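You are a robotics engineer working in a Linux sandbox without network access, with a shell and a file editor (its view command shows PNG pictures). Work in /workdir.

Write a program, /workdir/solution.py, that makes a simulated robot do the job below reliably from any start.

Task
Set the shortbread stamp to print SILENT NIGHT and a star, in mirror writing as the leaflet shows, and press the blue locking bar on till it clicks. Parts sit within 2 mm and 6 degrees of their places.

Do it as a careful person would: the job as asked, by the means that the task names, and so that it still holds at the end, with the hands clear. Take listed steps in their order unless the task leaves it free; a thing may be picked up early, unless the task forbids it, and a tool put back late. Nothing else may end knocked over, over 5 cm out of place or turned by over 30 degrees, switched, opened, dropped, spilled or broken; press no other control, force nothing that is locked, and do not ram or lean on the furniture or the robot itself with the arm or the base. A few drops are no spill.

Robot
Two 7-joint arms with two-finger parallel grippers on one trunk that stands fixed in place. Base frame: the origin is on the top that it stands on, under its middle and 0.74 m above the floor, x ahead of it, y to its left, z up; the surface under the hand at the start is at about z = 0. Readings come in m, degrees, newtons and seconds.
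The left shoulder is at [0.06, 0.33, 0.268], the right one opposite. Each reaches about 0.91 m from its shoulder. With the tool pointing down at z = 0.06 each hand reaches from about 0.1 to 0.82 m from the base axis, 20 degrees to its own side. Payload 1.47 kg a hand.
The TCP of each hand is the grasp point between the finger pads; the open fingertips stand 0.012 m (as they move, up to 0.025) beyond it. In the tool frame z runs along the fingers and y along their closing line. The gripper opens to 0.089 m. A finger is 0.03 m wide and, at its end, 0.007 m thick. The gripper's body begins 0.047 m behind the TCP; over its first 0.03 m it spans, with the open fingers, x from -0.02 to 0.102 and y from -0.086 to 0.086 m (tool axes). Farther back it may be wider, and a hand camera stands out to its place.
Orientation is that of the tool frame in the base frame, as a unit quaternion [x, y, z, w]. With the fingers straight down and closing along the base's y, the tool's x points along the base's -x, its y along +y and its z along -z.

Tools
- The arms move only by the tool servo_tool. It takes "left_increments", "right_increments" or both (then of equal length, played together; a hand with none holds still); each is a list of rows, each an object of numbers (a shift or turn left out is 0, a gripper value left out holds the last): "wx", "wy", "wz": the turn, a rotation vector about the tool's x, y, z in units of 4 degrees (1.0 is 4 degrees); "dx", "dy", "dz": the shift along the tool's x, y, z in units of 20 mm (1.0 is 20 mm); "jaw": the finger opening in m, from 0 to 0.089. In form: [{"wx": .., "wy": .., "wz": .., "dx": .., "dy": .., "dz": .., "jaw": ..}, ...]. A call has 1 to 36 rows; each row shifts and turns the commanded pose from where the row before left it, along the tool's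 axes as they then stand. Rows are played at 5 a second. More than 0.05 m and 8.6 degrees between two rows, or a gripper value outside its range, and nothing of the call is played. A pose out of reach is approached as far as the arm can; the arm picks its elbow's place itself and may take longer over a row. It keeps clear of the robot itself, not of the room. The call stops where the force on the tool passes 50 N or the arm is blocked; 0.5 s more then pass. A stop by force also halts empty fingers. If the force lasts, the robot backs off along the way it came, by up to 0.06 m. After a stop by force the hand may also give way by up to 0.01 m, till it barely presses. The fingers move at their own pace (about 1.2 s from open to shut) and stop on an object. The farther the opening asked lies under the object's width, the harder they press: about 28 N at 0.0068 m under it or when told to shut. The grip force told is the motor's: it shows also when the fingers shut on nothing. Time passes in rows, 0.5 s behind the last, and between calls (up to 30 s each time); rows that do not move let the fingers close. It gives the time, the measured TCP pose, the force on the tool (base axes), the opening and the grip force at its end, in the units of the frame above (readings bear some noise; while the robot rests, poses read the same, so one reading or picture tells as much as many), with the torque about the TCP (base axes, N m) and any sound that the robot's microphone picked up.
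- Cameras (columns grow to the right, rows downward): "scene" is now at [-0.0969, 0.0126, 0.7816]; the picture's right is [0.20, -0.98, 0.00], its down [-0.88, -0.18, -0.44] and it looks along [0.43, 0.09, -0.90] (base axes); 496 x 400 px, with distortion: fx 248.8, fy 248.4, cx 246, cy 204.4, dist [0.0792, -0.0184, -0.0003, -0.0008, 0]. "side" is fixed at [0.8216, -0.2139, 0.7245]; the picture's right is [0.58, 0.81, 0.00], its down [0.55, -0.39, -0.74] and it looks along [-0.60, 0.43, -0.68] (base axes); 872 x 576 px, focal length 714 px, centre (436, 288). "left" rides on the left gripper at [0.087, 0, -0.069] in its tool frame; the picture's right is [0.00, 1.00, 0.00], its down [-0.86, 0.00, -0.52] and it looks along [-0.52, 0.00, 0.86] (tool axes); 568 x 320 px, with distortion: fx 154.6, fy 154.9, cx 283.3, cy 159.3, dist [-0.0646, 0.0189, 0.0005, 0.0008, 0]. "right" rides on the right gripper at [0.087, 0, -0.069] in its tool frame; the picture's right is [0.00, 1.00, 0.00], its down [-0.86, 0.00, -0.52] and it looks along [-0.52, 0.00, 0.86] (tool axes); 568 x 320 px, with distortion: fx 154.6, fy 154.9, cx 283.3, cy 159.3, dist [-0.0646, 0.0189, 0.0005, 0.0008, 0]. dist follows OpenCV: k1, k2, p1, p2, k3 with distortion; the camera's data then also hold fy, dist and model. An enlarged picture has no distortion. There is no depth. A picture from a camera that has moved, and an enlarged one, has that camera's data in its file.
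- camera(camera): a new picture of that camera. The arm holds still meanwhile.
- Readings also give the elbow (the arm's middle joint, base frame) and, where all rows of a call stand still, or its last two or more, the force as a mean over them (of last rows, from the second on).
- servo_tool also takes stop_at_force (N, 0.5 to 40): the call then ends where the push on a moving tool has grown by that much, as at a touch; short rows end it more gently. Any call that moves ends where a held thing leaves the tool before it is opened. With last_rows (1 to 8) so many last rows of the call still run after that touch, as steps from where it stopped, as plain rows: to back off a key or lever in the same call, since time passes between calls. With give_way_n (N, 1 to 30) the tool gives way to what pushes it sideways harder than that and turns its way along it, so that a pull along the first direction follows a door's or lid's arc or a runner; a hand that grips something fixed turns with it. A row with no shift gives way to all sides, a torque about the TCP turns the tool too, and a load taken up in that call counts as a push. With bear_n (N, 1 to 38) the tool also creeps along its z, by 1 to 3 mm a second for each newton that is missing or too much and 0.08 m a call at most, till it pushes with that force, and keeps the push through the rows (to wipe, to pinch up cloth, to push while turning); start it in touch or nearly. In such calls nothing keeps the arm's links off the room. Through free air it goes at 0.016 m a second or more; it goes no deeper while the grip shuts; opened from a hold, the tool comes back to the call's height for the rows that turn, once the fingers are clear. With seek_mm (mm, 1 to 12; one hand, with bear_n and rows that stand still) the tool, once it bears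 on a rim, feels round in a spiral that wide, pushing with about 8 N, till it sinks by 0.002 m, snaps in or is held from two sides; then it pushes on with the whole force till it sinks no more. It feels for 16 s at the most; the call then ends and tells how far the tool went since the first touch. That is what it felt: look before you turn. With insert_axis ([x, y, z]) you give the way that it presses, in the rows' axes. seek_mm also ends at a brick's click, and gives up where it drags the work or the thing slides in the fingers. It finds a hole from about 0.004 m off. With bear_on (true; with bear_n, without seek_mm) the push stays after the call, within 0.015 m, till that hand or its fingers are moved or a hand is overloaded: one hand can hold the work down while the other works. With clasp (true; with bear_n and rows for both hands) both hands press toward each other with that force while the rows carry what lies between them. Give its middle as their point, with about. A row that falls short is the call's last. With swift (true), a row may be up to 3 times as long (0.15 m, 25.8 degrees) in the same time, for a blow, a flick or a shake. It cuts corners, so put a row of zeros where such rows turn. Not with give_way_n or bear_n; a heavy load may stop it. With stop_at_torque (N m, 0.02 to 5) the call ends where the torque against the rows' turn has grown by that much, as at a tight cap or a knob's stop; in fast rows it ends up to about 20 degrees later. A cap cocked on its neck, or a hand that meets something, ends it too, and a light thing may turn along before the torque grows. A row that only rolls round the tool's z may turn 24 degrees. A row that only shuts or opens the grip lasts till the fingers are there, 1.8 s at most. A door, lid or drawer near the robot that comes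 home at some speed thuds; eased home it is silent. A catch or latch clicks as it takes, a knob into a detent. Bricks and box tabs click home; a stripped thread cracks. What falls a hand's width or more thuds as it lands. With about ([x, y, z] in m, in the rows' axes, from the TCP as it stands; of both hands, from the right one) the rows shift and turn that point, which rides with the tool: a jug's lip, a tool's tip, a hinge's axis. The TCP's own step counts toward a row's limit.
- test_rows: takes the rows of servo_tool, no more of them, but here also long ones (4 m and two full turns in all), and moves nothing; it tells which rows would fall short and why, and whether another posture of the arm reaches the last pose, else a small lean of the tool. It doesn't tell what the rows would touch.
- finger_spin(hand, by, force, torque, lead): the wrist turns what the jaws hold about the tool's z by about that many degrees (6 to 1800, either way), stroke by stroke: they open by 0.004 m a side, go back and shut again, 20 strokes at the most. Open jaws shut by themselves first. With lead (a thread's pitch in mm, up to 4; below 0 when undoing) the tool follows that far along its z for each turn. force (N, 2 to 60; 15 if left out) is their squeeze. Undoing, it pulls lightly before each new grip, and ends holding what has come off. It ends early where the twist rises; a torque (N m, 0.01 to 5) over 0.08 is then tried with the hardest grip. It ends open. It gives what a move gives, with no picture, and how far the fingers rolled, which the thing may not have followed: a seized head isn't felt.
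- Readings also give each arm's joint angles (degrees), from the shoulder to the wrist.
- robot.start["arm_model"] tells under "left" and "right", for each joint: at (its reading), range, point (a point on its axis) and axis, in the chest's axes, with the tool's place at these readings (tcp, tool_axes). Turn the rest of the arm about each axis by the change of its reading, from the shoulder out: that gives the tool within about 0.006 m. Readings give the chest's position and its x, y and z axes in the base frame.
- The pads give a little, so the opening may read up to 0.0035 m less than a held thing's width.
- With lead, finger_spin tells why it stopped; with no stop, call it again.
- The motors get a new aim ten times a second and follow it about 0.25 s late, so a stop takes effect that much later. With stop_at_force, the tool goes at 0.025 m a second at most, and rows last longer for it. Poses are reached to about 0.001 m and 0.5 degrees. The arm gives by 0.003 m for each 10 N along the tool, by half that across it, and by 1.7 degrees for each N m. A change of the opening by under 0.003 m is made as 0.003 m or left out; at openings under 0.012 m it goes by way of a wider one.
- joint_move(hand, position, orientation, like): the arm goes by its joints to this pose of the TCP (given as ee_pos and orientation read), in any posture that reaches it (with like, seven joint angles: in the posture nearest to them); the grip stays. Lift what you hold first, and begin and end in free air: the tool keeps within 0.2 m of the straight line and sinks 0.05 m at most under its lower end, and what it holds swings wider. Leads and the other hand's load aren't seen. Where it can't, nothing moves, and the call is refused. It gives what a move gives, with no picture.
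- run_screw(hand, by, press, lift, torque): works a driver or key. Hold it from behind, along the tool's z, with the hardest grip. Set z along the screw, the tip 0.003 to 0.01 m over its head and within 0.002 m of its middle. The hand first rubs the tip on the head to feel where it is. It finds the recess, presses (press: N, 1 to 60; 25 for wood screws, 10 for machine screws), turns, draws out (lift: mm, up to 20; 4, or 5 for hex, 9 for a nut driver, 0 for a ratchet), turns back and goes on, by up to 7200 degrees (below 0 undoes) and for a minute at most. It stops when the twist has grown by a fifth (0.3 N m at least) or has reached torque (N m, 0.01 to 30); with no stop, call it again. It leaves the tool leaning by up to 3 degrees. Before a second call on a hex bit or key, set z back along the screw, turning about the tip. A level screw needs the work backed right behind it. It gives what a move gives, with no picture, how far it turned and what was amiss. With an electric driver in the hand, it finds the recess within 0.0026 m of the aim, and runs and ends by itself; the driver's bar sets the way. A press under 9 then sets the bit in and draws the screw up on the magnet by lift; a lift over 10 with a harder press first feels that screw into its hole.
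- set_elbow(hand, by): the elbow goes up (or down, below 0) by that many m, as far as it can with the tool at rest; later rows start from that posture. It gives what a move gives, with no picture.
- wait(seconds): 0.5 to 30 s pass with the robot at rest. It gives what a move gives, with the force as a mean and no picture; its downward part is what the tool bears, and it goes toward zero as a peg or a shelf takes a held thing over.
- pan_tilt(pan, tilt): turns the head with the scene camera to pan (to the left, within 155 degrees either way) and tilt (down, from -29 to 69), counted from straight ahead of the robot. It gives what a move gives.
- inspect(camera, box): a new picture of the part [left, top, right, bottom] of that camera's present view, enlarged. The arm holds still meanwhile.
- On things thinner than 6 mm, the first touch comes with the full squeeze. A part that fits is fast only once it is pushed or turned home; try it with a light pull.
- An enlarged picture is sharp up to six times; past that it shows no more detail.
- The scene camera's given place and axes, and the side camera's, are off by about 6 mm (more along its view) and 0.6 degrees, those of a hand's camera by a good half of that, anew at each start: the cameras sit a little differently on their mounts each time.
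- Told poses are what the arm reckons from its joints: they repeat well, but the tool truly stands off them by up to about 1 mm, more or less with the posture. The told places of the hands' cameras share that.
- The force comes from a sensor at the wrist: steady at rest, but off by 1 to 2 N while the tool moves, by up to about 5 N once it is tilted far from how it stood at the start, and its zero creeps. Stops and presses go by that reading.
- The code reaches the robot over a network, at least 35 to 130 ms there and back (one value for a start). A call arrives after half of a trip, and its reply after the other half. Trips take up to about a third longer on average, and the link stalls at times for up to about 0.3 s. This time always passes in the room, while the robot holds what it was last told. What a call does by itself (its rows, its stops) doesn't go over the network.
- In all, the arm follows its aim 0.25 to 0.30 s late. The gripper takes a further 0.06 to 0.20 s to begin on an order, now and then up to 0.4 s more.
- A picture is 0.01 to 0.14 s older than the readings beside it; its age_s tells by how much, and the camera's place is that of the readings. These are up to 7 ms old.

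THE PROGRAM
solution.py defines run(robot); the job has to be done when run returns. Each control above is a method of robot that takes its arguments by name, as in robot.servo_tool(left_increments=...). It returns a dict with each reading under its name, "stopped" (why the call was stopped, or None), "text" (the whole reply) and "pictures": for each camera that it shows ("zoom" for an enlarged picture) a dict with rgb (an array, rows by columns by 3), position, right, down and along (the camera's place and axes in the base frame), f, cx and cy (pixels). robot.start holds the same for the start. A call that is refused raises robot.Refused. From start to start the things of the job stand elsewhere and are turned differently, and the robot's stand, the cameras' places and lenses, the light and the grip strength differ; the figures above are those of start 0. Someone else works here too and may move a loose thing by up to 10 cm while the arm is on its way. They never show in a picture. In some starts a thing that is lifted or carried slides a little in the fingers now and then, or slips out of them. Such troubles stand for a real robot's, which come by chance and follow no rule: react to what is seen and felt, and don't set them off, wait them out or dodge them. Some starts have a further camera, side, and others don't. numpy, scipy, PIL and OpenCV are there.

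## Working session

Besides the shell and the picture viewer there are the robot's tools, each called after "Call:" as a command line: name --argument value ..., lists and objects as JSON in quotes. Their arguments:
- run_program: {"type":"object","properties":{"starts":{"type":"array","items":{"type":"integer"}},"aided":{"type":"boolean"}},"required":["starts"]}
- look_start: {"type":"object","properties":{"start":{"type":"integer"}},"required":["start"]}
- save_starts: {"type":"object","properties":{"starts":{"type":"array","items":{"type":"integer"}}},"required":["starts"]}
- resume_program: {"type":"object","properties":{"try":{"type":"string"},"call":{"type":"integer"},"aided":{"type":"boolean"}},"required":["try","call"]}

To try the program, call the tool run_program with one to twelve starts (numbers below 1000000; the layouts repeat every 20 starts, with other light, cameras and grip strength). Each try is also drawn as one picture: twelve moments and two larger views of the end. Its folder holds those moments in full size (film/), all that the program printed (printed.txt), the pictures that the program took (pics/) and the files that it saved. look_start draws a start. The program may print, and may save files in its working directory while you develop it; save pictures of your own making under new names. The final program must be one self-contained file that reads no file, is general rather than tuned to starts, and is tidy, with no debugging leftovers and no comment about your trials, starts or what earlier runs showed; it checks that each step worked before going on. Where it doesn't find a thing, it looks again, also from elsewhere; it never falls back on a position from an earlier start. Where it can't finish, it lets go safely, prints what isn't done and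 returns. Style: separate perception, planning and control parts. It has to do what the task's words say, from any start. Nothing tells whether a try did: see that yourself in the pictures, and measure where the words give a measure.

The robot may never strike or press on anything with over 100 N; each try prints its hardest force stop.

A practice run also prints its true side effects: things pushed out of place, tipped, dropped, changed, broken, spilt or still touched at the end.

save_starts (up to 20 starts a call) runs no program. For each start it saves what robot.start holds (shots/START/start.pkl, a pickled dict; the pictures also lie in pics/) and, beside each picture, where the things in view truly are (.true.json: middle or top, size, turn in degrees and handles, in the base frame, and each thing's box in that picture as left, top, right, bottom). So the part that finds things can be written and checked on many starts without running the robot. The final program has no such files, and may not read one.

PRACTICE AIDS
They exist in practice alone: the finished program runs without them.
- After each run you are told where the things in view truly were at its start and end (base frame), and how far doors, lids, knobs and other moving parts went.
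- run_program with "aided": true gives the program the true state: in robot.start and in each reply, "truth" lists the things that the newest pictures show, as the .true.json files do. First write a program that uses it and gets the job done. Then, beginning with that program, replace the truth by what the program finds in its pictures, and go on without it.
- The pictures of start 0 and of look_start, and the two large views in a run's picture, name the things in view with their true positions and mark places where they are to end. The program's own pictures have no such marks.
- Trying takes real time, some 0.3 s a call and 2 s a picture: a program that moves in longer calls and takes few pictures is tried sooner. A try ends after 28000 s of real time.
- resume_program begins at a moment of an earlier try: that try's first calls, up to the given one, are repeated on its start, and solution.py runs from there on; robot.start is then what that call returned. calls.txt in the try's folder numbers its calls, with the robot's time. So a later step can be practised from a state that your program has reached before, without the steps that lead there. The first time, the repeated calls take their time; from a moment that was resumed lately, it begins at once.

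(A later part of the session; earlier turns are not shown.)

Call:
run_program --starts '[400,401,402,403,404,405,406,407,408,409,410,411]'

```text
start 400: the program ran to its end; ended at 705 s after 435 calls; force stops 0; side effects: none; picture: runs/029_start400/film.png
truly, at the start (base frame, m): stamp plate middle [0.232, 0.161, 0.024], turned 29.0 degrees; letter s tile middle [0.155, -0.12, 0.017], turned 133.0 degrees; letter i tile middle [0.404, 0.394, 0.021], turned -97.0 degrees; letter l tile middle [0.288, 0.468, 0.021], turned -179.0 degrees; letter e tile middle [0.358, 0.314, 0.021], turned -42.0 degrees; letter n tile middle [0.226, -0.024, 0.021], turned 26.0 degrees; letter t tile middle [0.406, 0.268, 0.021], turned -159.0 degrees; letter n tile middle [0.304, -0.223, 0.01], turned 99.0 degrees; letter i tile middle [0.17, 0.422, 0.021], turned 64.0 degrees; letter g tile middle [0.415, -0.06, 0.021], turned 81.0 degrees; letter h tile middle [0.271, 0.324, 0.021], turned -120.0 degrees; letter t tile middle [0.352, 0.425, 0.021], turned -86.0 degrees; star tile middle [0.203, -0.168, 0.021], turned -25.0 degrees; locking bar middle [0.4, 0.15, 0.025], turned -90.0 degrees; shortbread stamp leaflet middle [0.564, 0.128, 0.133], turned -91.0 degrees; letter j tile middle [0.334, 0.01, 0.021], turned -175.0 degrees
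truly, at the end (base frame, m): stamp plate middle [0.231, 0.16, 0.024], turned 29.0 degrees; letter s tile middle [0.275, 0.225, 0.031], turned -151.0 degrees; letter i tile middle [0.285, 0.148, 0.031], turned -151.0 degrees; letter l tile middle [0.226, 0.197, 0.031], turned 29.0 degrees; letter e tile middle [0.201, 0.184, 0.031], turned 29.0 degrees; letter n tile middle [0.177, 0.171, 0.031], turned 29.0 degrees; letter t tile middle [0.153, 0.157, 0.031], turned 29.0 degrees; letter n tile middle [0.31, 0.162, 0.031], turned 29.0 degrees; letter i tile middle [0.25, 0.211, 0.031], turned 29.0 degrees; letter g tile middle [0.261, 0.135, 0.031], turned 29.0 degrees; letter h tile middle [0.237, 0.121, 0.031], turned -151.0 degrees; letter t tile middle [0.212, 0.108, 0.031], turned 29.0 degrees; star tile middle [0.187, 0.094, 0.031], turned 30.0 degrees; locking bar middle [0.231, 0.16, 0.033], turned -151.0 degrees
Trouble: a tile is not where it was.
Trouble: the right arm did not get through: stopped (right hand): the held thing left the tool; the commanded pose is now the measured one.
The stamp is set and its bar has clicked home.

start 401: the program ran to its end; ended at 441 s after 294 calls; force stops 0; side effects: none; picture: runs/029_start401/film.png
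truly, at the start (base frame, m): stamp plate middle [0.237, -0.055, 0.024], turned -133.0 degrees; letter s tile middle [0.376, -0.385, 0.021], turned 21.0 degrees; letter i tile middle [0.343, 0.2, 0.021], turned 125.0 degrees; letter l tile middle [0.293, 0.252, 0.021], turned 36.0 degrees; letter e tile middle [0.413, 0.159, 0.021], turned -136.0 degrees; letter n tile middle [0.19, -0.251, 0.021], turned 72.0 degrees; letter t tile middle [0.348, 0.097, 0.021], turned -18.0 degrees; letter n tile middle [0.237, -0.373, 0.021], turned -162.0 degrees; letter i tile middle [0.274, 0.2, 0.021], turned -171.0 degrees; letter g tile middle [0.388, -0.224, 0.021], turned -10.0 degrees; letter h tile middle [0.217, 0.158, 0.021], turned -116.0 degrees; letter t tile middle [0.248, 0.11, 0.021], turned 144.0 degrees; star tile middle [0.386, -0.326, 0.021], turned 10.0 degrees; locking bar middle [0.396, -0.059, 0.025], turned -91.0 degrees; letter j tile middle [0.327, -0.198, 0.021], turned -177.0 degrees; letter y tile middle [0.263, -0.312, 0.021], turned -12.0 degrees
truly, at the end (base frame, m): stamp plate middle [0.237, -0.054, 0.024], turned -133.0 degrees; letter s tile middle [0.216, -0.13, 0.031], turned 47.0 degrees; letter i tile middle [0.235, -0.11, 0.031], turned 48.0 degrees; letter l tile middle [0.254, -0.088, 0.031], turned -133.0 degrees; letter e tile middle [0.273, -0.068, 0.031], turned -133.0 degrees; letter n tile middle [0.292, -0.048, 0.031], turned 47.0 degrees; letter t tile middle [0.239, 0.001, 0.031], turned -133.0 degrees; letter n tile middle [0.163, -0.081, 0.031], turned 47.0 degrees; letter i tile middle [0.182, -0.06, 0.031], turned -132.0 degrees; letter g tile middle [0.201, -0.04, 0.031], turned -133.0 degrees; letter h tile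 middle [0.22, -0.02, 0.031], turned -133.0 degrees; letter t tile middle [0.311, -0.027, 0.031], turned -133.0 degrees; star tile middle [0.258, 0.022, 0.031], turned 47.0 degrees; locking bar middle [0.237, -0.054, 0.033], turned 47.0 degrees; letter y tile middle [0.263, -0.312, 0.021], turned -12.0 degrees; letter o tile middle [0.265, -0.196, 0.021], turned -173.0 degrees
The stamp is set and its bar has clicked home.

start 402: the program ran to its end; ended at 514 s after 343 calls; force stops 0; side effects: none; picture: runs/029_start402/film.png
truly, at the start (base frame, m): stamp plate middle [0.265, 0.05, 0.024], turned -90.0 degrees; letter s tile middle [0.132, -0.17, 0.011], turned 79.0 degrees; letter i tile middle [0.34, 0.361, 0.021], turned 170.0 degrees; letter l tile middle [0.248, 0.18, 0.021], turned 67.0 degrees; letter e tile middle [0.401, 0.262, 0.021], turned -11.0 degrees; letter n tile middle [0.257, -0.161, 0.021], turned 31.0 degrees; letter t tile middle [0.383, -0.068, 0.021], turned 21.0 degrees; letter n tile middle [0.271, -0.269, 0.021], turned 137.0 degrees; letter i tile middle [0.224, 0.312, 0.021], turned -111.0 degrees; letter g tile middle [0.303, -0.164, 0.021], turned -96.0 degrees; letter h tile middle [0.316, 0.292, 0.021], turned -79.0 degrees; letter t tile middle [0.171, -0.037, 0.021], turned 122.0 degrees; star tile middle [0.392, -0.205, 0.021], turned 55.0 degrees; locking bar middle [0.411, 0.13, 0.022], turned 76.0 degrees; shortbread stamp leaflet middle [0.578, 0.054, 0.133], turned -89.0 degrees; letter j tile middle [0.334, -0.09, 0.021], turned -175.0 degrees
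truly, at the end (base frame, m): stamp plate middle [0.265, 0.05, 0.024], turned -90.0 degrees; letter s tile middle [0.302, -0.02, 0.031], turned 90.0 degrees; letter i tile middle [0.302, 0.008, 0.031], turned 91.0 degrees; letter l tile middle [0.302, 0.036, 0.031], turned -90.0 degrees; letter e tile middle [0.302, 0.064, 0.031], turned -90.0 degrees; letter n tile middle [0.302, 0.091, 0.031], turned 90.0 degrees; letter t tile middle [0.301, 0.12, 0.031], turned -90.0 degrees; letter n tile middle [0.229, -0.02, 0.031], turned 89.0 degrees; letter i tile middle [0.229, 0.008, 0.031], turned 90.0 degrees; letter g tile middle [0.23, 0.036, 0.031], turned -90.0 degrees; letter h tile middle [0.23, 0.064, 0.031], turned -90.0 degrees; letter t tile middle [0.23, 0.092, 0.031], turned -90.0 degrees; star tile middle [0.23, 0.12, 0.031], turned 90.0 degrees; locking bar middle [0.265, 0.05, 0.033], turned 90.0 degrees; letter y tile middle [0.272, -0.206, 0.021], turned -10.0 degrees
Trouble: the left arm did not get through: stopped (left hand): the held thing left the tool; the commanded pose is now the measured one.
The stamp is set and its bar has clicked home.

start 403: the program ran to its end; ended at 500 s after 322 calls; force stops 0; side effects: none; picture: runs/029_start403/film.png
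truly, at the start (base frame, m): stamp plate middle [0.244, 0.012, 0.024], turned 4.0 degrees; letter s tile middle [0.148, -0.118, 0.015], turned -87.0 degrees; letter i tile middle [0.176, 0.302, 0.021], turned -164.0 degrees; letter l tile middle [0.262, 0.191, 0.021], turned 62.0 degrees; letter e tile middle [0.415, 0.241, 0.021], turned -126.0 degrees; letter n tile middle [0.424, -0.229, 0.021], turned -79.0 degrees; letter t tile middle [0.406, 0.165, 0.021], turned 98.0 degrees; letter n tile middle [0.374, -0.19, 0.021], turned 175.0 degrees; letter i tile middle [0.317, 0.296, 0.021], turned -34.0 degrees; letter g tile middle [0.43, -0.086, 0.021], turned -12.0 degrees; letter h tile middle [0.336, 0.376, 0.021], turned 105.0 degrees; letter t tile middle [0.275, 0.388, 0.021], turned -108.0 degrees; star tile middle [0.227, -0.125, 0.021], turned 171.0 degrees; locking bar middle [0.4, 0.051, 0.025], turned -91.0 degrees; letter j tile middle [0.33, -0.088, 0.021], turned -177.0 degrees; green work board middle [0.305, 0.053, 0.009], turned -91.0 degrees
truly, at the end (base frame, m): stamp plate middle [0.244, 0.011, 0.024], turned 4.0 degrees; letter s tile middle [0.311, 0.052, 0.031], turned 4.0 degrees; letter i tile middle [0.288, -0.022, 0.031], turned -176.0 degrees; letter l tile middle [0.255, 0.049, 0.031], turned 4.0 degrees; letter e tile middle [0.228, 0.047, 0.031], turned 4.0 degrees; letter n tile middle [0.199, 0.045, 0.031], turned 4.0 degrees; letter t tile middle [0.171, 0.043, 0.031], turned 4.0 degrees; letter n tile middle [0.316, -0.02, 0.031], turned -177.0 degrees; letter i tile middle [0.283, 0.05, 0.031], turned 4.0 degrees; letter g tile middle [0.261, -0.023, 0.031], turned 4.0 degrees; letter h tile middle [0.232, -0.025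, 0.031], turned 4.0 degrees; letter t tile middle [0.204, -0.027, 0.031], turned 4.0 degrees; star tile middle [0.176, -0.029, 0.031], turned -176.0 degrees; locking bar middle [0.244, 0.011, 0.033], turned -176.0 degrees; letter y tile middle [0.266, -0.202, 0.021], turned -12.0 degrees
The stamp is set and its bar has clicked home.

start 404: the program ran to its end; ended at 541 s after 337 calls; force stops 0; side effects: none; picture: runs/029_start404/film.png
truly, at the start (base frame, m): stamp plate middle [0.223, 0.073, 0.024], turned -173.0 degrees; letter s tile middle [0.349, -0.247, 0.021], turned 171.0 degrees; letter i tile middle [0.282, 0.354, 0.021], turned 13.0 degrees; letter l tile middle [0.219, 0.177, 0.021], turned 11.0 degrees; letter e tile middle [0.391, 0.173, 0.021], turned 62.0 degrees; letter n tile middle [0.296, -0.277, 0.021], turned -113.0 degrees; letter t tile middle [0.384, 0.119, 0.021], turned -176.0 degrees; letter n tile middle [0.37, -0.199, 0.021], turned 86.0 degrees; letter i tile middle [0.387, 0.279, 0.021], turned -137.0 degrees; letter g tile middle [0.315, -0.046, 0.021], turned 141.0 degrees; letter h tile middle [0.241, 0.416, 0.015], turned -13.0 degrees; letter t tile middle [0.277, 0.294, 0.021], turned -28.0 degrees; star tile middle [0.13, -0.135, 0.01], turned -17.0 degrees; locking bar middle [0.407, -0.057, 0.021], turned 103.0 degrees; letter j tile middle [0.334, -0.09, 0.021], turned -175.0 degrees; shortbread stamp leaflet middle [0.579, 0.043, 0.133], turned -90.0 degrees
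truly, at the end (base frame, m): stamp plate middle [0.225, 0.072, 0.024], turned -172.0 degrees; letter s tile middle [0.16, 0.027, 0.031], turned -172.0 degrees; letter i tile middle [0.179, 0.103, 0.031], turned 8.0 degrees; letter l tile middle [0.216, 0.035, 0.031], turned -173.0 degrees; letter e tile middle [0.244, 0.039, 0.031], turned -173.0 degrees; letter n tile middle [0.271, 0.043, 0.031], turned 8.0 degrees; letter t tile middle [0.299, 0.046, 0.031], turned -173.0 degrees; letter n tile middle [0.15, 0.098, 0.031], turned -173.0 degrees; letter i tile middle [0.188, 0.031, 0.031], turned -172.0 degrees; letter g tile middle [0.206, 0.106, 0.031], turned -173.0 degrees; letter h tile middle [0.234, 0.11, 0.031], turned 8.0 degrees; letter t tile middle [0.262, 0.114, 0.031], turned -172.0 degrees; star tile middle [0.29, 0.117, 0.031], turned -172.0 degrees; locking bar middle [0.225, 0.072, 0.033], turned 8.0 degrees; letter y tile middle [0.272, -0.206, 0.021], turned -10.0 degrees
The stamp is set and its bar has clicked home.

start 405: the program ran to its end; ended at 510 s after 337 calls; force stops 0; side effects: none; picture: runs/029_start405/film.png
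truly, at the start (base frame, m): stamp plate middle [0.266, 0.006, 0.024], turned -90.0 degrees; letter s tile middle [0.343, -0.285, 0.021], turned 105.0 degrees; letter i tile middle [0.34, 0.271, 0.021], turned -26.0 degrees; letter l tile middle [0.15, 0.183, 0.015], turned 65.0 degrees; letter e tile middle [0.411, 0.17, 0.021], turned -47.0 degrees; letter n tile middle [0.337, -0.227, 0.021], turned 54.0 degrees; letter t tile middle [0.417, 0.107, 0.021], turned 50.0 degrees; letter n tile middle [0.372, -0.339, 0.021], turned 87.0 degrees; letter i tile middle [0.276, 0.31, 0.021], turned 111.0 degrees; letter g tile middle [0.348, -0.176, 0.021], turned -67.0 degrees; letter h tile middle [0.156, 0.223, 0.017], turned 45.0 degrees; letter t tile middle [0.384, 0.247, 0.021], turned -161.0 degrees; star tile middle [0.198, -0.298, 0.021], turned 37.0 degrees; locking bar middle [0.413, -0.063, 0.023], turned -81.0 degrees; shortbread stamp leaflet middle [0.579, -0.024, 0.133], turned -91.0 degrees; green work board middle [0.306, 0.006, 0.009], turned -90.0 degrees
truly, at the end (base frame, m): stamp plate middle [0.267, 0.008, 0.024], turned -90.0 degrees; letter s tile middle [0.302, -0.062, 0.031], turned 90.0 degrees; letter i tile middle [0.303, -0.034, 0.031], turned -90.0 degrees; letter l tile middle [0.303, -0.006, 0.031], turned -90.0 degrees; letter e tile middle [0.303, 0.021, 0.031], turned -90.0 degrees; letter n tile middle [0.303, 0.049, 0.031], turned 90.0 degrees; letter t tile middle [0.231, 0.05, 0.031], turned -90.0 degrees; letter n tile middle [0.231, -0.063, 0.031], turned 90.0 degrees; letter i tile middle [0.23, -0.034, 0.031], turned 90.0 degrees; letter g tile middle [0.23, -0.006, 0.031], turned -90.0 degrees; letter h tile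 middle [0.231, 0.022, 0.031], turned -90.0 degrees; letter t tile middle [0.302, 0.077, 0.031], turned -90.0 degrees; star tile middle [0.23, 0.077, 0.031], turned 90.0 degrees; locking bar middle [0.267, 0.008, 0.033], turned -90.0 degrees; letter y tile middle [0.273, -0.25, 0.021], turned -10.0 degrees
The stamp is set and its bar has clicked home.

start 406: the program ran to its end; ended at 532 s after 359 calls; force stops 0; side effects: none; picture: runs/029_start406/film.png
truly, at the start (base frame, m): stamp plate middle [0.248, -0.044, 0.024], turned -92.0 degrees; letter s tile middle [0.309, -0.344, 0.021], turned 112.0 degrees; letter i tile middle [0.236, 0.269, 0.021], turned 85.0 degrees; letter l tile middle [0.145, 0.215, 0.015], turned -2.0 degrees; letter e tile middle [0.387, 0.167, 0.021], turned 1.0 degrees; letter n tile middle [0.312, -0.426, 0.01], turned -123.0 degrees; letter t tile middle [0.33, 0.119, 0.021], turned 88.0 degrees; letter n tile middle [0.188, -0.371, 0.021], turned -138.0 degrees; letter i tile middle [0.234, 0.139, 0.021], turned 37.0 degrees; letter g tile middle [0.293, -0.254, 0.021], turned -60.0 degrees; letter h tile middle [0.32, 0.221, 0.021], turned -26.0 degrees; letter t tile middle [0.159, 0.12, 0.021], turned 75.0 degrees; star tile middle [0.194, -0.324, 0.021], turned -17.0 degrees; locking bar middle [0.383, -0.049, 0.025], turned -92.0 degrees; shortbread stamp leaflet middle [0.566, -0.055, 0.133], turned -92.0 degrees; letter j tile middle [0.313, -0.186, 0.021], turned -177.0 degrees
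truly, at the end (base frame, m): stamp plate middle [0.248, -0.044, 0.024], turned -92.0 degrees; letter s tile middle [0.282, -0.115, 0.031], turned -91.0 degrees; letter i tile middle [0.211, -0.084, 0.031], turned 88.0 degrees; letter l tile middle [0.284, -0.058, 0.031], turned -92.0 degrees; letter e tile middle [0.285, -0.03, 0.031], turned -92.0 degrees; letter n tile middle [0.211, -0.112, 0.031], turned 88.0 degrees; letter t tile middle [0.214, -0.001, 0.031], turned -91.0 degrees; letter n tile middle [0.286, -0.003, 0.031], turned -91.0 degrees; letter i tile middle [0.283, -0.087, 0.031], turned 89.0 degrees; letter g tile middle [0.212, -0.056, 0.031], turned -92.0 degrees; letter h tile middle [0.213, -0.028, 0.031], turned -92.0 degrees; letter t tile middle [0.287, 0.025, 0.031], turned -92.0 degrees; star tile middle [0.215, 0.027, 0.031], turned 88.0 degrees; locking bar middle [0.248, -0.044, 0.033], turned -92.0 degrees; letter y tile middle [0.247, -0.3, 0.021], turned -12.0 degrees; letter j tile middle [0.313, -0.186, 0.021], turned -177.0 degrees
The stamp is set and its bar has clicked home.

start 407: the program ran to its end; ended at 587 s after 394 calls; force stops 0; side effects: none; picture: runs/029_start407/film.png
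truly, at the start (base frame, m): stamp plate middle [0.249, -0.052, 0.024], turned -90.0 degrees; letter s tile middle [0.43, -0.304, 0.021], turned 46.0 degrees; letter i tile middle [0.385, 0.202, 0.021], turned 12.0 degrees; letter l tile middle [0.169, 0.203, 0.021], turned 44.0 degrees; letter e tile middle [0.438, 0.049, 0.021], turned 64.0 degrees; letter n tile middle [0.177, -0.245, 0.021], turned 35.0 degrees; letter t tile middle [0.363, 0.016, 0.021], turned -113.0 degrees; letter n tile middle [0.272, -0.359, 0.021], turned -84.0 degrees; letter i tile middle [0.234, 0.143, 0.021], turned 48.0 degrees; letter g tile middle [0.284, -0.252, 0.021], turned 142.0 degrees; letter h tile middle [0.138, 0.129, 0.011], turned -80.0 degrees; letter t tile middle [0.242, 0.087, 0.021], turned 114.0 degrees; star tile middle [0.135, -0.156, 0.011], turned 63.0 degrees; locking bar middle [0.409, -0.116, 0.023], turned -81.0 degrees; shortbread stamp leaflet middle [0.57, -0.05, 0.133], turned -90.0 degrees; green work board middle [0.305, -0.054, 0.009], turned -90.0 degrees
truly, at the end (base frame, m): stamp plate middle [0.252, -0.053, 0.024], turned -89.0 degrees; letter s tile middle [0.289, -0.123, 0.031], turned 91.0 degrees; letter i tile middle [0.288, -0.094, 0.031], turned -89.0 degrees; letter l tile middle [0.288, -0.066, 0.031], turned -89.0 degrees; letter e tile middle [0.287, -0.038, 0.031], turned -89.0 degrees; letter n tile middle [0.287, -0.011, 0.031], turned 91.0 degrees; letter t tile middle [0.286, 0.018, 0.031], turned -88.0 degrees; letter n tile middle [0.217, -0.124, 0.031], turned -88.0 degrees; letter i tile middle [0.216, -0.096, 0.031], turned -89.0 degrees; letter g tile middle [0.216, -0.068, 0.031], turned -88.0 degrees; letter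 h tile middle [0.215, -0.04, 0.031], turned -89.0 degrees; letter t tile middle [0.215, -0.012, 0.031], turned -88.0 degrees; star tile middle [0.215, 0.016, 0.031], turned 91.0 degrees; locking bar middle [0.252, -0.053, 0.033], turned -89.0 degrees; letter y tile middle [0.273, -0.31, 0.021], turned -10.0 degrees; letter o tile middle [0.273, -0.194, 0.021], turned -172.0 degrees
Trouble: the left arm did not get through: stopped (left hand): the held thing left the tool; the commanded pose is now the measured one.
The stamp is set and its bar has clicked home.

start 408: the program ran to its end; ended at 483 s after 329 calls; force stops 0; side effects: none; picture: runs/029_start408/film.png
truly, at the start (base frame, m): stamp plate middle [0.265, 0.1, 0.024], turned -90.0 degrees; letter s tile middle [0.213, -0.196, 0.021], turned -179.0 degrees; letter i tile middle [0.183, 0.246, 0.021], turned 9.0 degrees; letter l tile middle [0.262, 0.354, 0.021], turned 133.0 degrees; letter e tile middle [0.417, 0.242, 0.021], turned 125.0 degrees; letter n tile middle [0.167, -0.015, 0.021], turned -155.0 degrees; letter t tile middle [0.412, 0.293, 0.021], turned -106.0 degrees; letter n tile middle [0.169, -0.097, 0.021], turned 111.0 degrees; letter i tile middle [0.318, 0.429, 0.021], turned 153.0 degrees; letter g tile middle [0.295, -0.099, 0.021], turned 40.0 degrees; letter h tile middle [0.175, 0.368, 0.021], turned 25.0 degrees; letter t tile middle [0.24, 0.449, 0.021], turned -18.0 degrees; star tile middle [0.32, -0.148, 0.021], turned -14.0 degrees; locking bar middle [0.4, 0.1, 0.025], turned -90.0 degrees; letter j tile middle [0.334, -0.04, 0.021], turned -175.0 degrees; letter o tile middle [0.272, -0.04, 0.021], turned -172.0 degrees
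truly, at the end (base frame, m): stamp plate middle [0.265, 0.099, 0.024], turned -90.0 degrees; letter s tile middle [0.301, 0.03, 0.031], turned -90.0 degrees; letter i tile middle [0.229, 0.057, 0.031], turned -90.0 degrees; letter l tile middle [0.301, 0.086, 0.031], turned -90.0 degrees; letter e tile middle [0.301, 0.114, 0.031], turned -90.0 degrees; letter n tile middle [0.301, 0.142, 0.031], turned -90.0 degrees; letter t tile middle [0.301, 0.169, 0.031], turned -90.0 degrees; letter n tile middle [0.229, 0.03, 0.031], turned 90.0 degrees; letter i tile middle [0.301, 0.057, 0.031], turned 90.0 degrees; letter g tile middle [0.229, 0.085, 0.031], turned -90.0 degrees; letter h tile middle [0.229, 0.113, 0.031], turned -90.0 degrees; letter t tile middle [0.229, 0.141, 0.031], turned -89.0 degrees; star tile middle [0.229, 0.169, 0.031], turned 90.0 degrees; locking bar middle [0.265, 0.099, 0.033], turned -90.0 degrees; letter y tile middle [0.272, -0.156, 0.021], turned -10.0 degrees
The stamp is set and its bar has clicked home.

start 409: the program ran to its end; ended at 577 s after 371 calls; force stops 0; side effects: none; picture: runs/029_start409/film.png
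truly, at the start (base frame, m): stamp plate middle [0.222, -0.072, 0.024], turned -159.0 degrees; letter s tile middle [0.279, -0.39, 0.021], turned 134.0 degrees; letter i tile middle [0.255, 0.088, 0.021], turned 49.0 degrees; letter l tile middle [0.149, 0.188, 0.015], turned 83.0 degrees; letter e tile middle [0.395, 0.113, 0.021], turned 88.0 degrees; letter n tile middle [0.197, -0.336, 0.021], turned 168.0 degrees; letter t tile middle [0.365, 0.06, 0.021], turned -21.0 degrees; letter n tile middle [0.443, -0.271, 0.021], turned -51.0 degrees; letter i tile middle [0.139, 0.135, 0.011], turned -104.0 degrees; letter g tile middle [0.294, -0.253, 0.021], turned -18.0 degrees; letter h tile middle [0.278, 0.241, 0.021], turned -126.0 degrees; letter t tile middle [0.332, 0.237, 0.021], turned 94.0 degrees; star tile middle [0.194, -0.428, 0.011], turned 170.0 degrees; locking bar middle [0.4, -0.05, 0.025], turned -90.0 degrees; shortbread stamp leaflet middle [0.57, -0.05, 0.133], turned -90.0 degrees; green work board middle [0.305, -0.05, 0.009], turned -90.0 degrees
truly, at the end (base frame, m): stamp plate middle [0.223, -0.072, 0.024], turned -160.0 degrees; letter s tile middle [0.17, -0.13, 0.031], turned -160.0 degrees; letter i tile middle [0.197, -0.12, 0.031], turned 20.0 degrees; letter l tile middle [0.223, -0.11, 0.031], turned -160.0 degrees; letter e tile middle [0.249, -0.1, 0.031], turned -160.0 degrees; letter n tile middle [0.145, -0.062, 0.031], turned -160.0 degrees; letter t tile middle [0.25, -0.023, 0.031], turned -160.0 degrees; letter n tile middle [0.275, -0.091, 0.031], turned 20.0 degrees; letter i tile middle [0.172, -0.052, 0.031], turned -160.0 degrees; letter g tile middle [0.198, -0.042, 0.031], turned -160.0 degrees; letter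 h tile middle [0.224, -0.033, 0.031], turned -159.0 degrees; letter t tile middle [0.302, -0.081, 0.031], turned -160.0 degrees; star tile middle [0.276, -0.013, 0.031], turned -160.0 degrees; locking bar middle [0.223, -0.072, 0.033], turned 20.0 degrees; letter y tile middle [0.272, -0.306, 0.021], turned -10.0 degrees; letter o tile middle [0.272, -0.19, 0.021], turned -172.0 degrees
The stamp is set and its bar has clicked home.

start 410: the program ran to its end; ended at 578 s after 391 calls; force stops 0; side effects: none; picture: runs/029_start410/film.png
truly, at the start (base frame, m): stamp plate middle [0.265, 0.0, 0.024], turned -90.0 degrees; letter s tile middle [0.339, -0.346, 0.021], turned 134.0 degrees; letter i tile middle [0.166, 0.249, 0.021], turned 39.0 degrees; letter l tile middle [0.174, 0.194, 0.021], turned -177.0 degrees; letter e tile middle [0.382, 0.184, 0.021], turned 47.0 degrees; letter n tile middle [0.276, -0.212, 0.021], turned -9.0 degrees; letter t tile middle [0.318, 0.14, 0.021], turned -89.0 degrees; letter n tile middle [0.201, -0.264, 0.021], turned -98.0 degrees; letter i tile middle [0.211, 0.264, 0.021], turned 41.0 degrees; letter g tile middle [0.434, -0.217, 0.021], turned 93.0 degrees; letter h tile middle [0.217, 0.217, 0.021], turned 88.0 degrees; letter t tile middle [0.253, 0.311, 0.021], turned 122.0 degrees; star tile middle [0.139, -0.186, 0.01], turned 176.0 degrees; locking bar middle [0.4, 0.0, 0.025], turned -90.0 degrees; shortbread stamp leaflet middle [0.581, 0.028, 0.133], turned -91.0 degrees; letter j tile middle [0.334, -0.14, 0.021], turned -175.0 degrees
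truly, at the end (base frame, m): stamp plate middle [0.266, 0.002, 0.024], turned -90.0 degrees; letter s tile middle [0.301, -0.068, 0.031], turned -90.0 degrees; letter i tile middle [0.301, -0.04, 0.031], turned -90.0 degrees; letter l tile middle [0.301, -0.012, 0.031], turned -89.0 degrees; letter e tile middle [0.302, 0.016, 0.031], turned -90.0 degrees; letter n tile middle [0.302, 0.044, 0.031], turned 90.0 degrees; letter t tile middle [0.302, 0.072, 0.031], turned -90.0 degrees; letter n tile middle [0.229, -0.068, 0.031], turned -90.0 degrees; letter i tile middle [0.229, -0.04, 0.031], turned -90.0 degrees; letter g tile middle [0.229, -0.012, 0.031], turned -90.0 degrees; letter h tile middle [0.23, 0.016, 0.031], turned 90.0 degrees; letter t tile middle [0.229, 0.044, 0.031], turned -90.0 degrees; star tile middle [0.23, 0.072, 0.031], turned -90.0 degrees; locking bar middle [0.266, 0.002, 0.033], turned -90.0 degrees; letter y tile middle [0.272, -0.256, 0.021], turned -10.0 degrees
The stamp is set and its bar has clicked home.

start 411: the program ran to its end; ended at 530 s after 386 calls; force stops 0; side effects: none; picture: runs/029_start411/film.png
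truly, at the start (base frame, m): stamp plate middle [0.267, 0.061, 0.024], turned -90.0 degrees; letter s tile middle [0.14, -0.121, 0.01], turned 159.0 degrees; letter i tile middle [0.316, 0.333, 0.021], turned 55.0 degrees; letter l tile middle [0.173, 0.309, 0.021], turned 178.0 degrees; letter e tile middle [0.32, 0.268, 0.021], turned 160.0 degrees; letter n tile middle [0.378, -0.215, 0.021], turned -19.0 degrees; letter t tile middle [0.336, 0.201, 0.021], turned -85.0 degrees; letter n tile middle [0.232, -0.25, 0.021], turned -47.0 degrees; letter i tile middle [0.242, 0.376, 0.021], turned -1.0 degrees; letter g tile middle [0.407, -0.138, 0.021], turned -110.0 degrees; letter h tile middle [0.277, 0.199, 0.021], turned 6.0 degrees; letter t tile middle [0.38, 0.339, 0.021], turned 96.0 degrees; star tile middle [0.307, -0.251, 0.021], turned -110.0 degrees; locking bar middle [0.412, 0.159, 0.022], turned 80.0 degrees; shortbread stamp leaflet middle [0.575, 0.063, 0.133], turned -88.0 degrees; letter j tile middle [0.337, -0.079, 0.021], turned -175.0 degrees
truly, at the end (base frame, m): stamp plate middle [0.269, 0.06, 0.024], turned -90.0 degrees; letter s tile middle [0.306, -0.01, 0.031], turned -90.0 degrees; letter i tile middle [0.305, 0.019, 0.031], turned -89.0 degrees; letter l tile middle [0.305, 0.046, 0.031], turned -90.0 degrees; letter e tile middle [0.305, 0.074, 0.031], turned -90.0 degrees; letter n tile middle [0.305, 0.103, 0.031], turned 90.0 degrees; letter t tile middle [0.305, 0.13, 0.031], turned -90.0 degrees; letter n tile middle [0.233, -0.01, 0.031], turned -90.0 degrees; letter i tile middle [0.233, 0.018, 0.031], turned -89.0 degrees; letter g tile middle [0.233, 0.046, 0.031], turned -89.0 degrees; letter h tile middle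 [0.233, 0.074, 0.031], turned -90.0 degrees; letter t tile middle [0.233, 0.102, 0.031], turned -90.0 degrees; star tile middle [0.232, 0.13, 0.031], turned -90.0 degrees; locking bar middle [0.269, 0.06, 0.033], turned 90.0 degrees; letter y tile middle [0.276, -0.196, 0.021], turned -10.0 degrees
Trouble: the part has slipped out of the fingers.
Trouble: the right arm did not get through: stopped in row 2 (right hand): the held thing left the tool; the commanded pose is now the measured one.
The stamp is set and its bar has clicked home.
```

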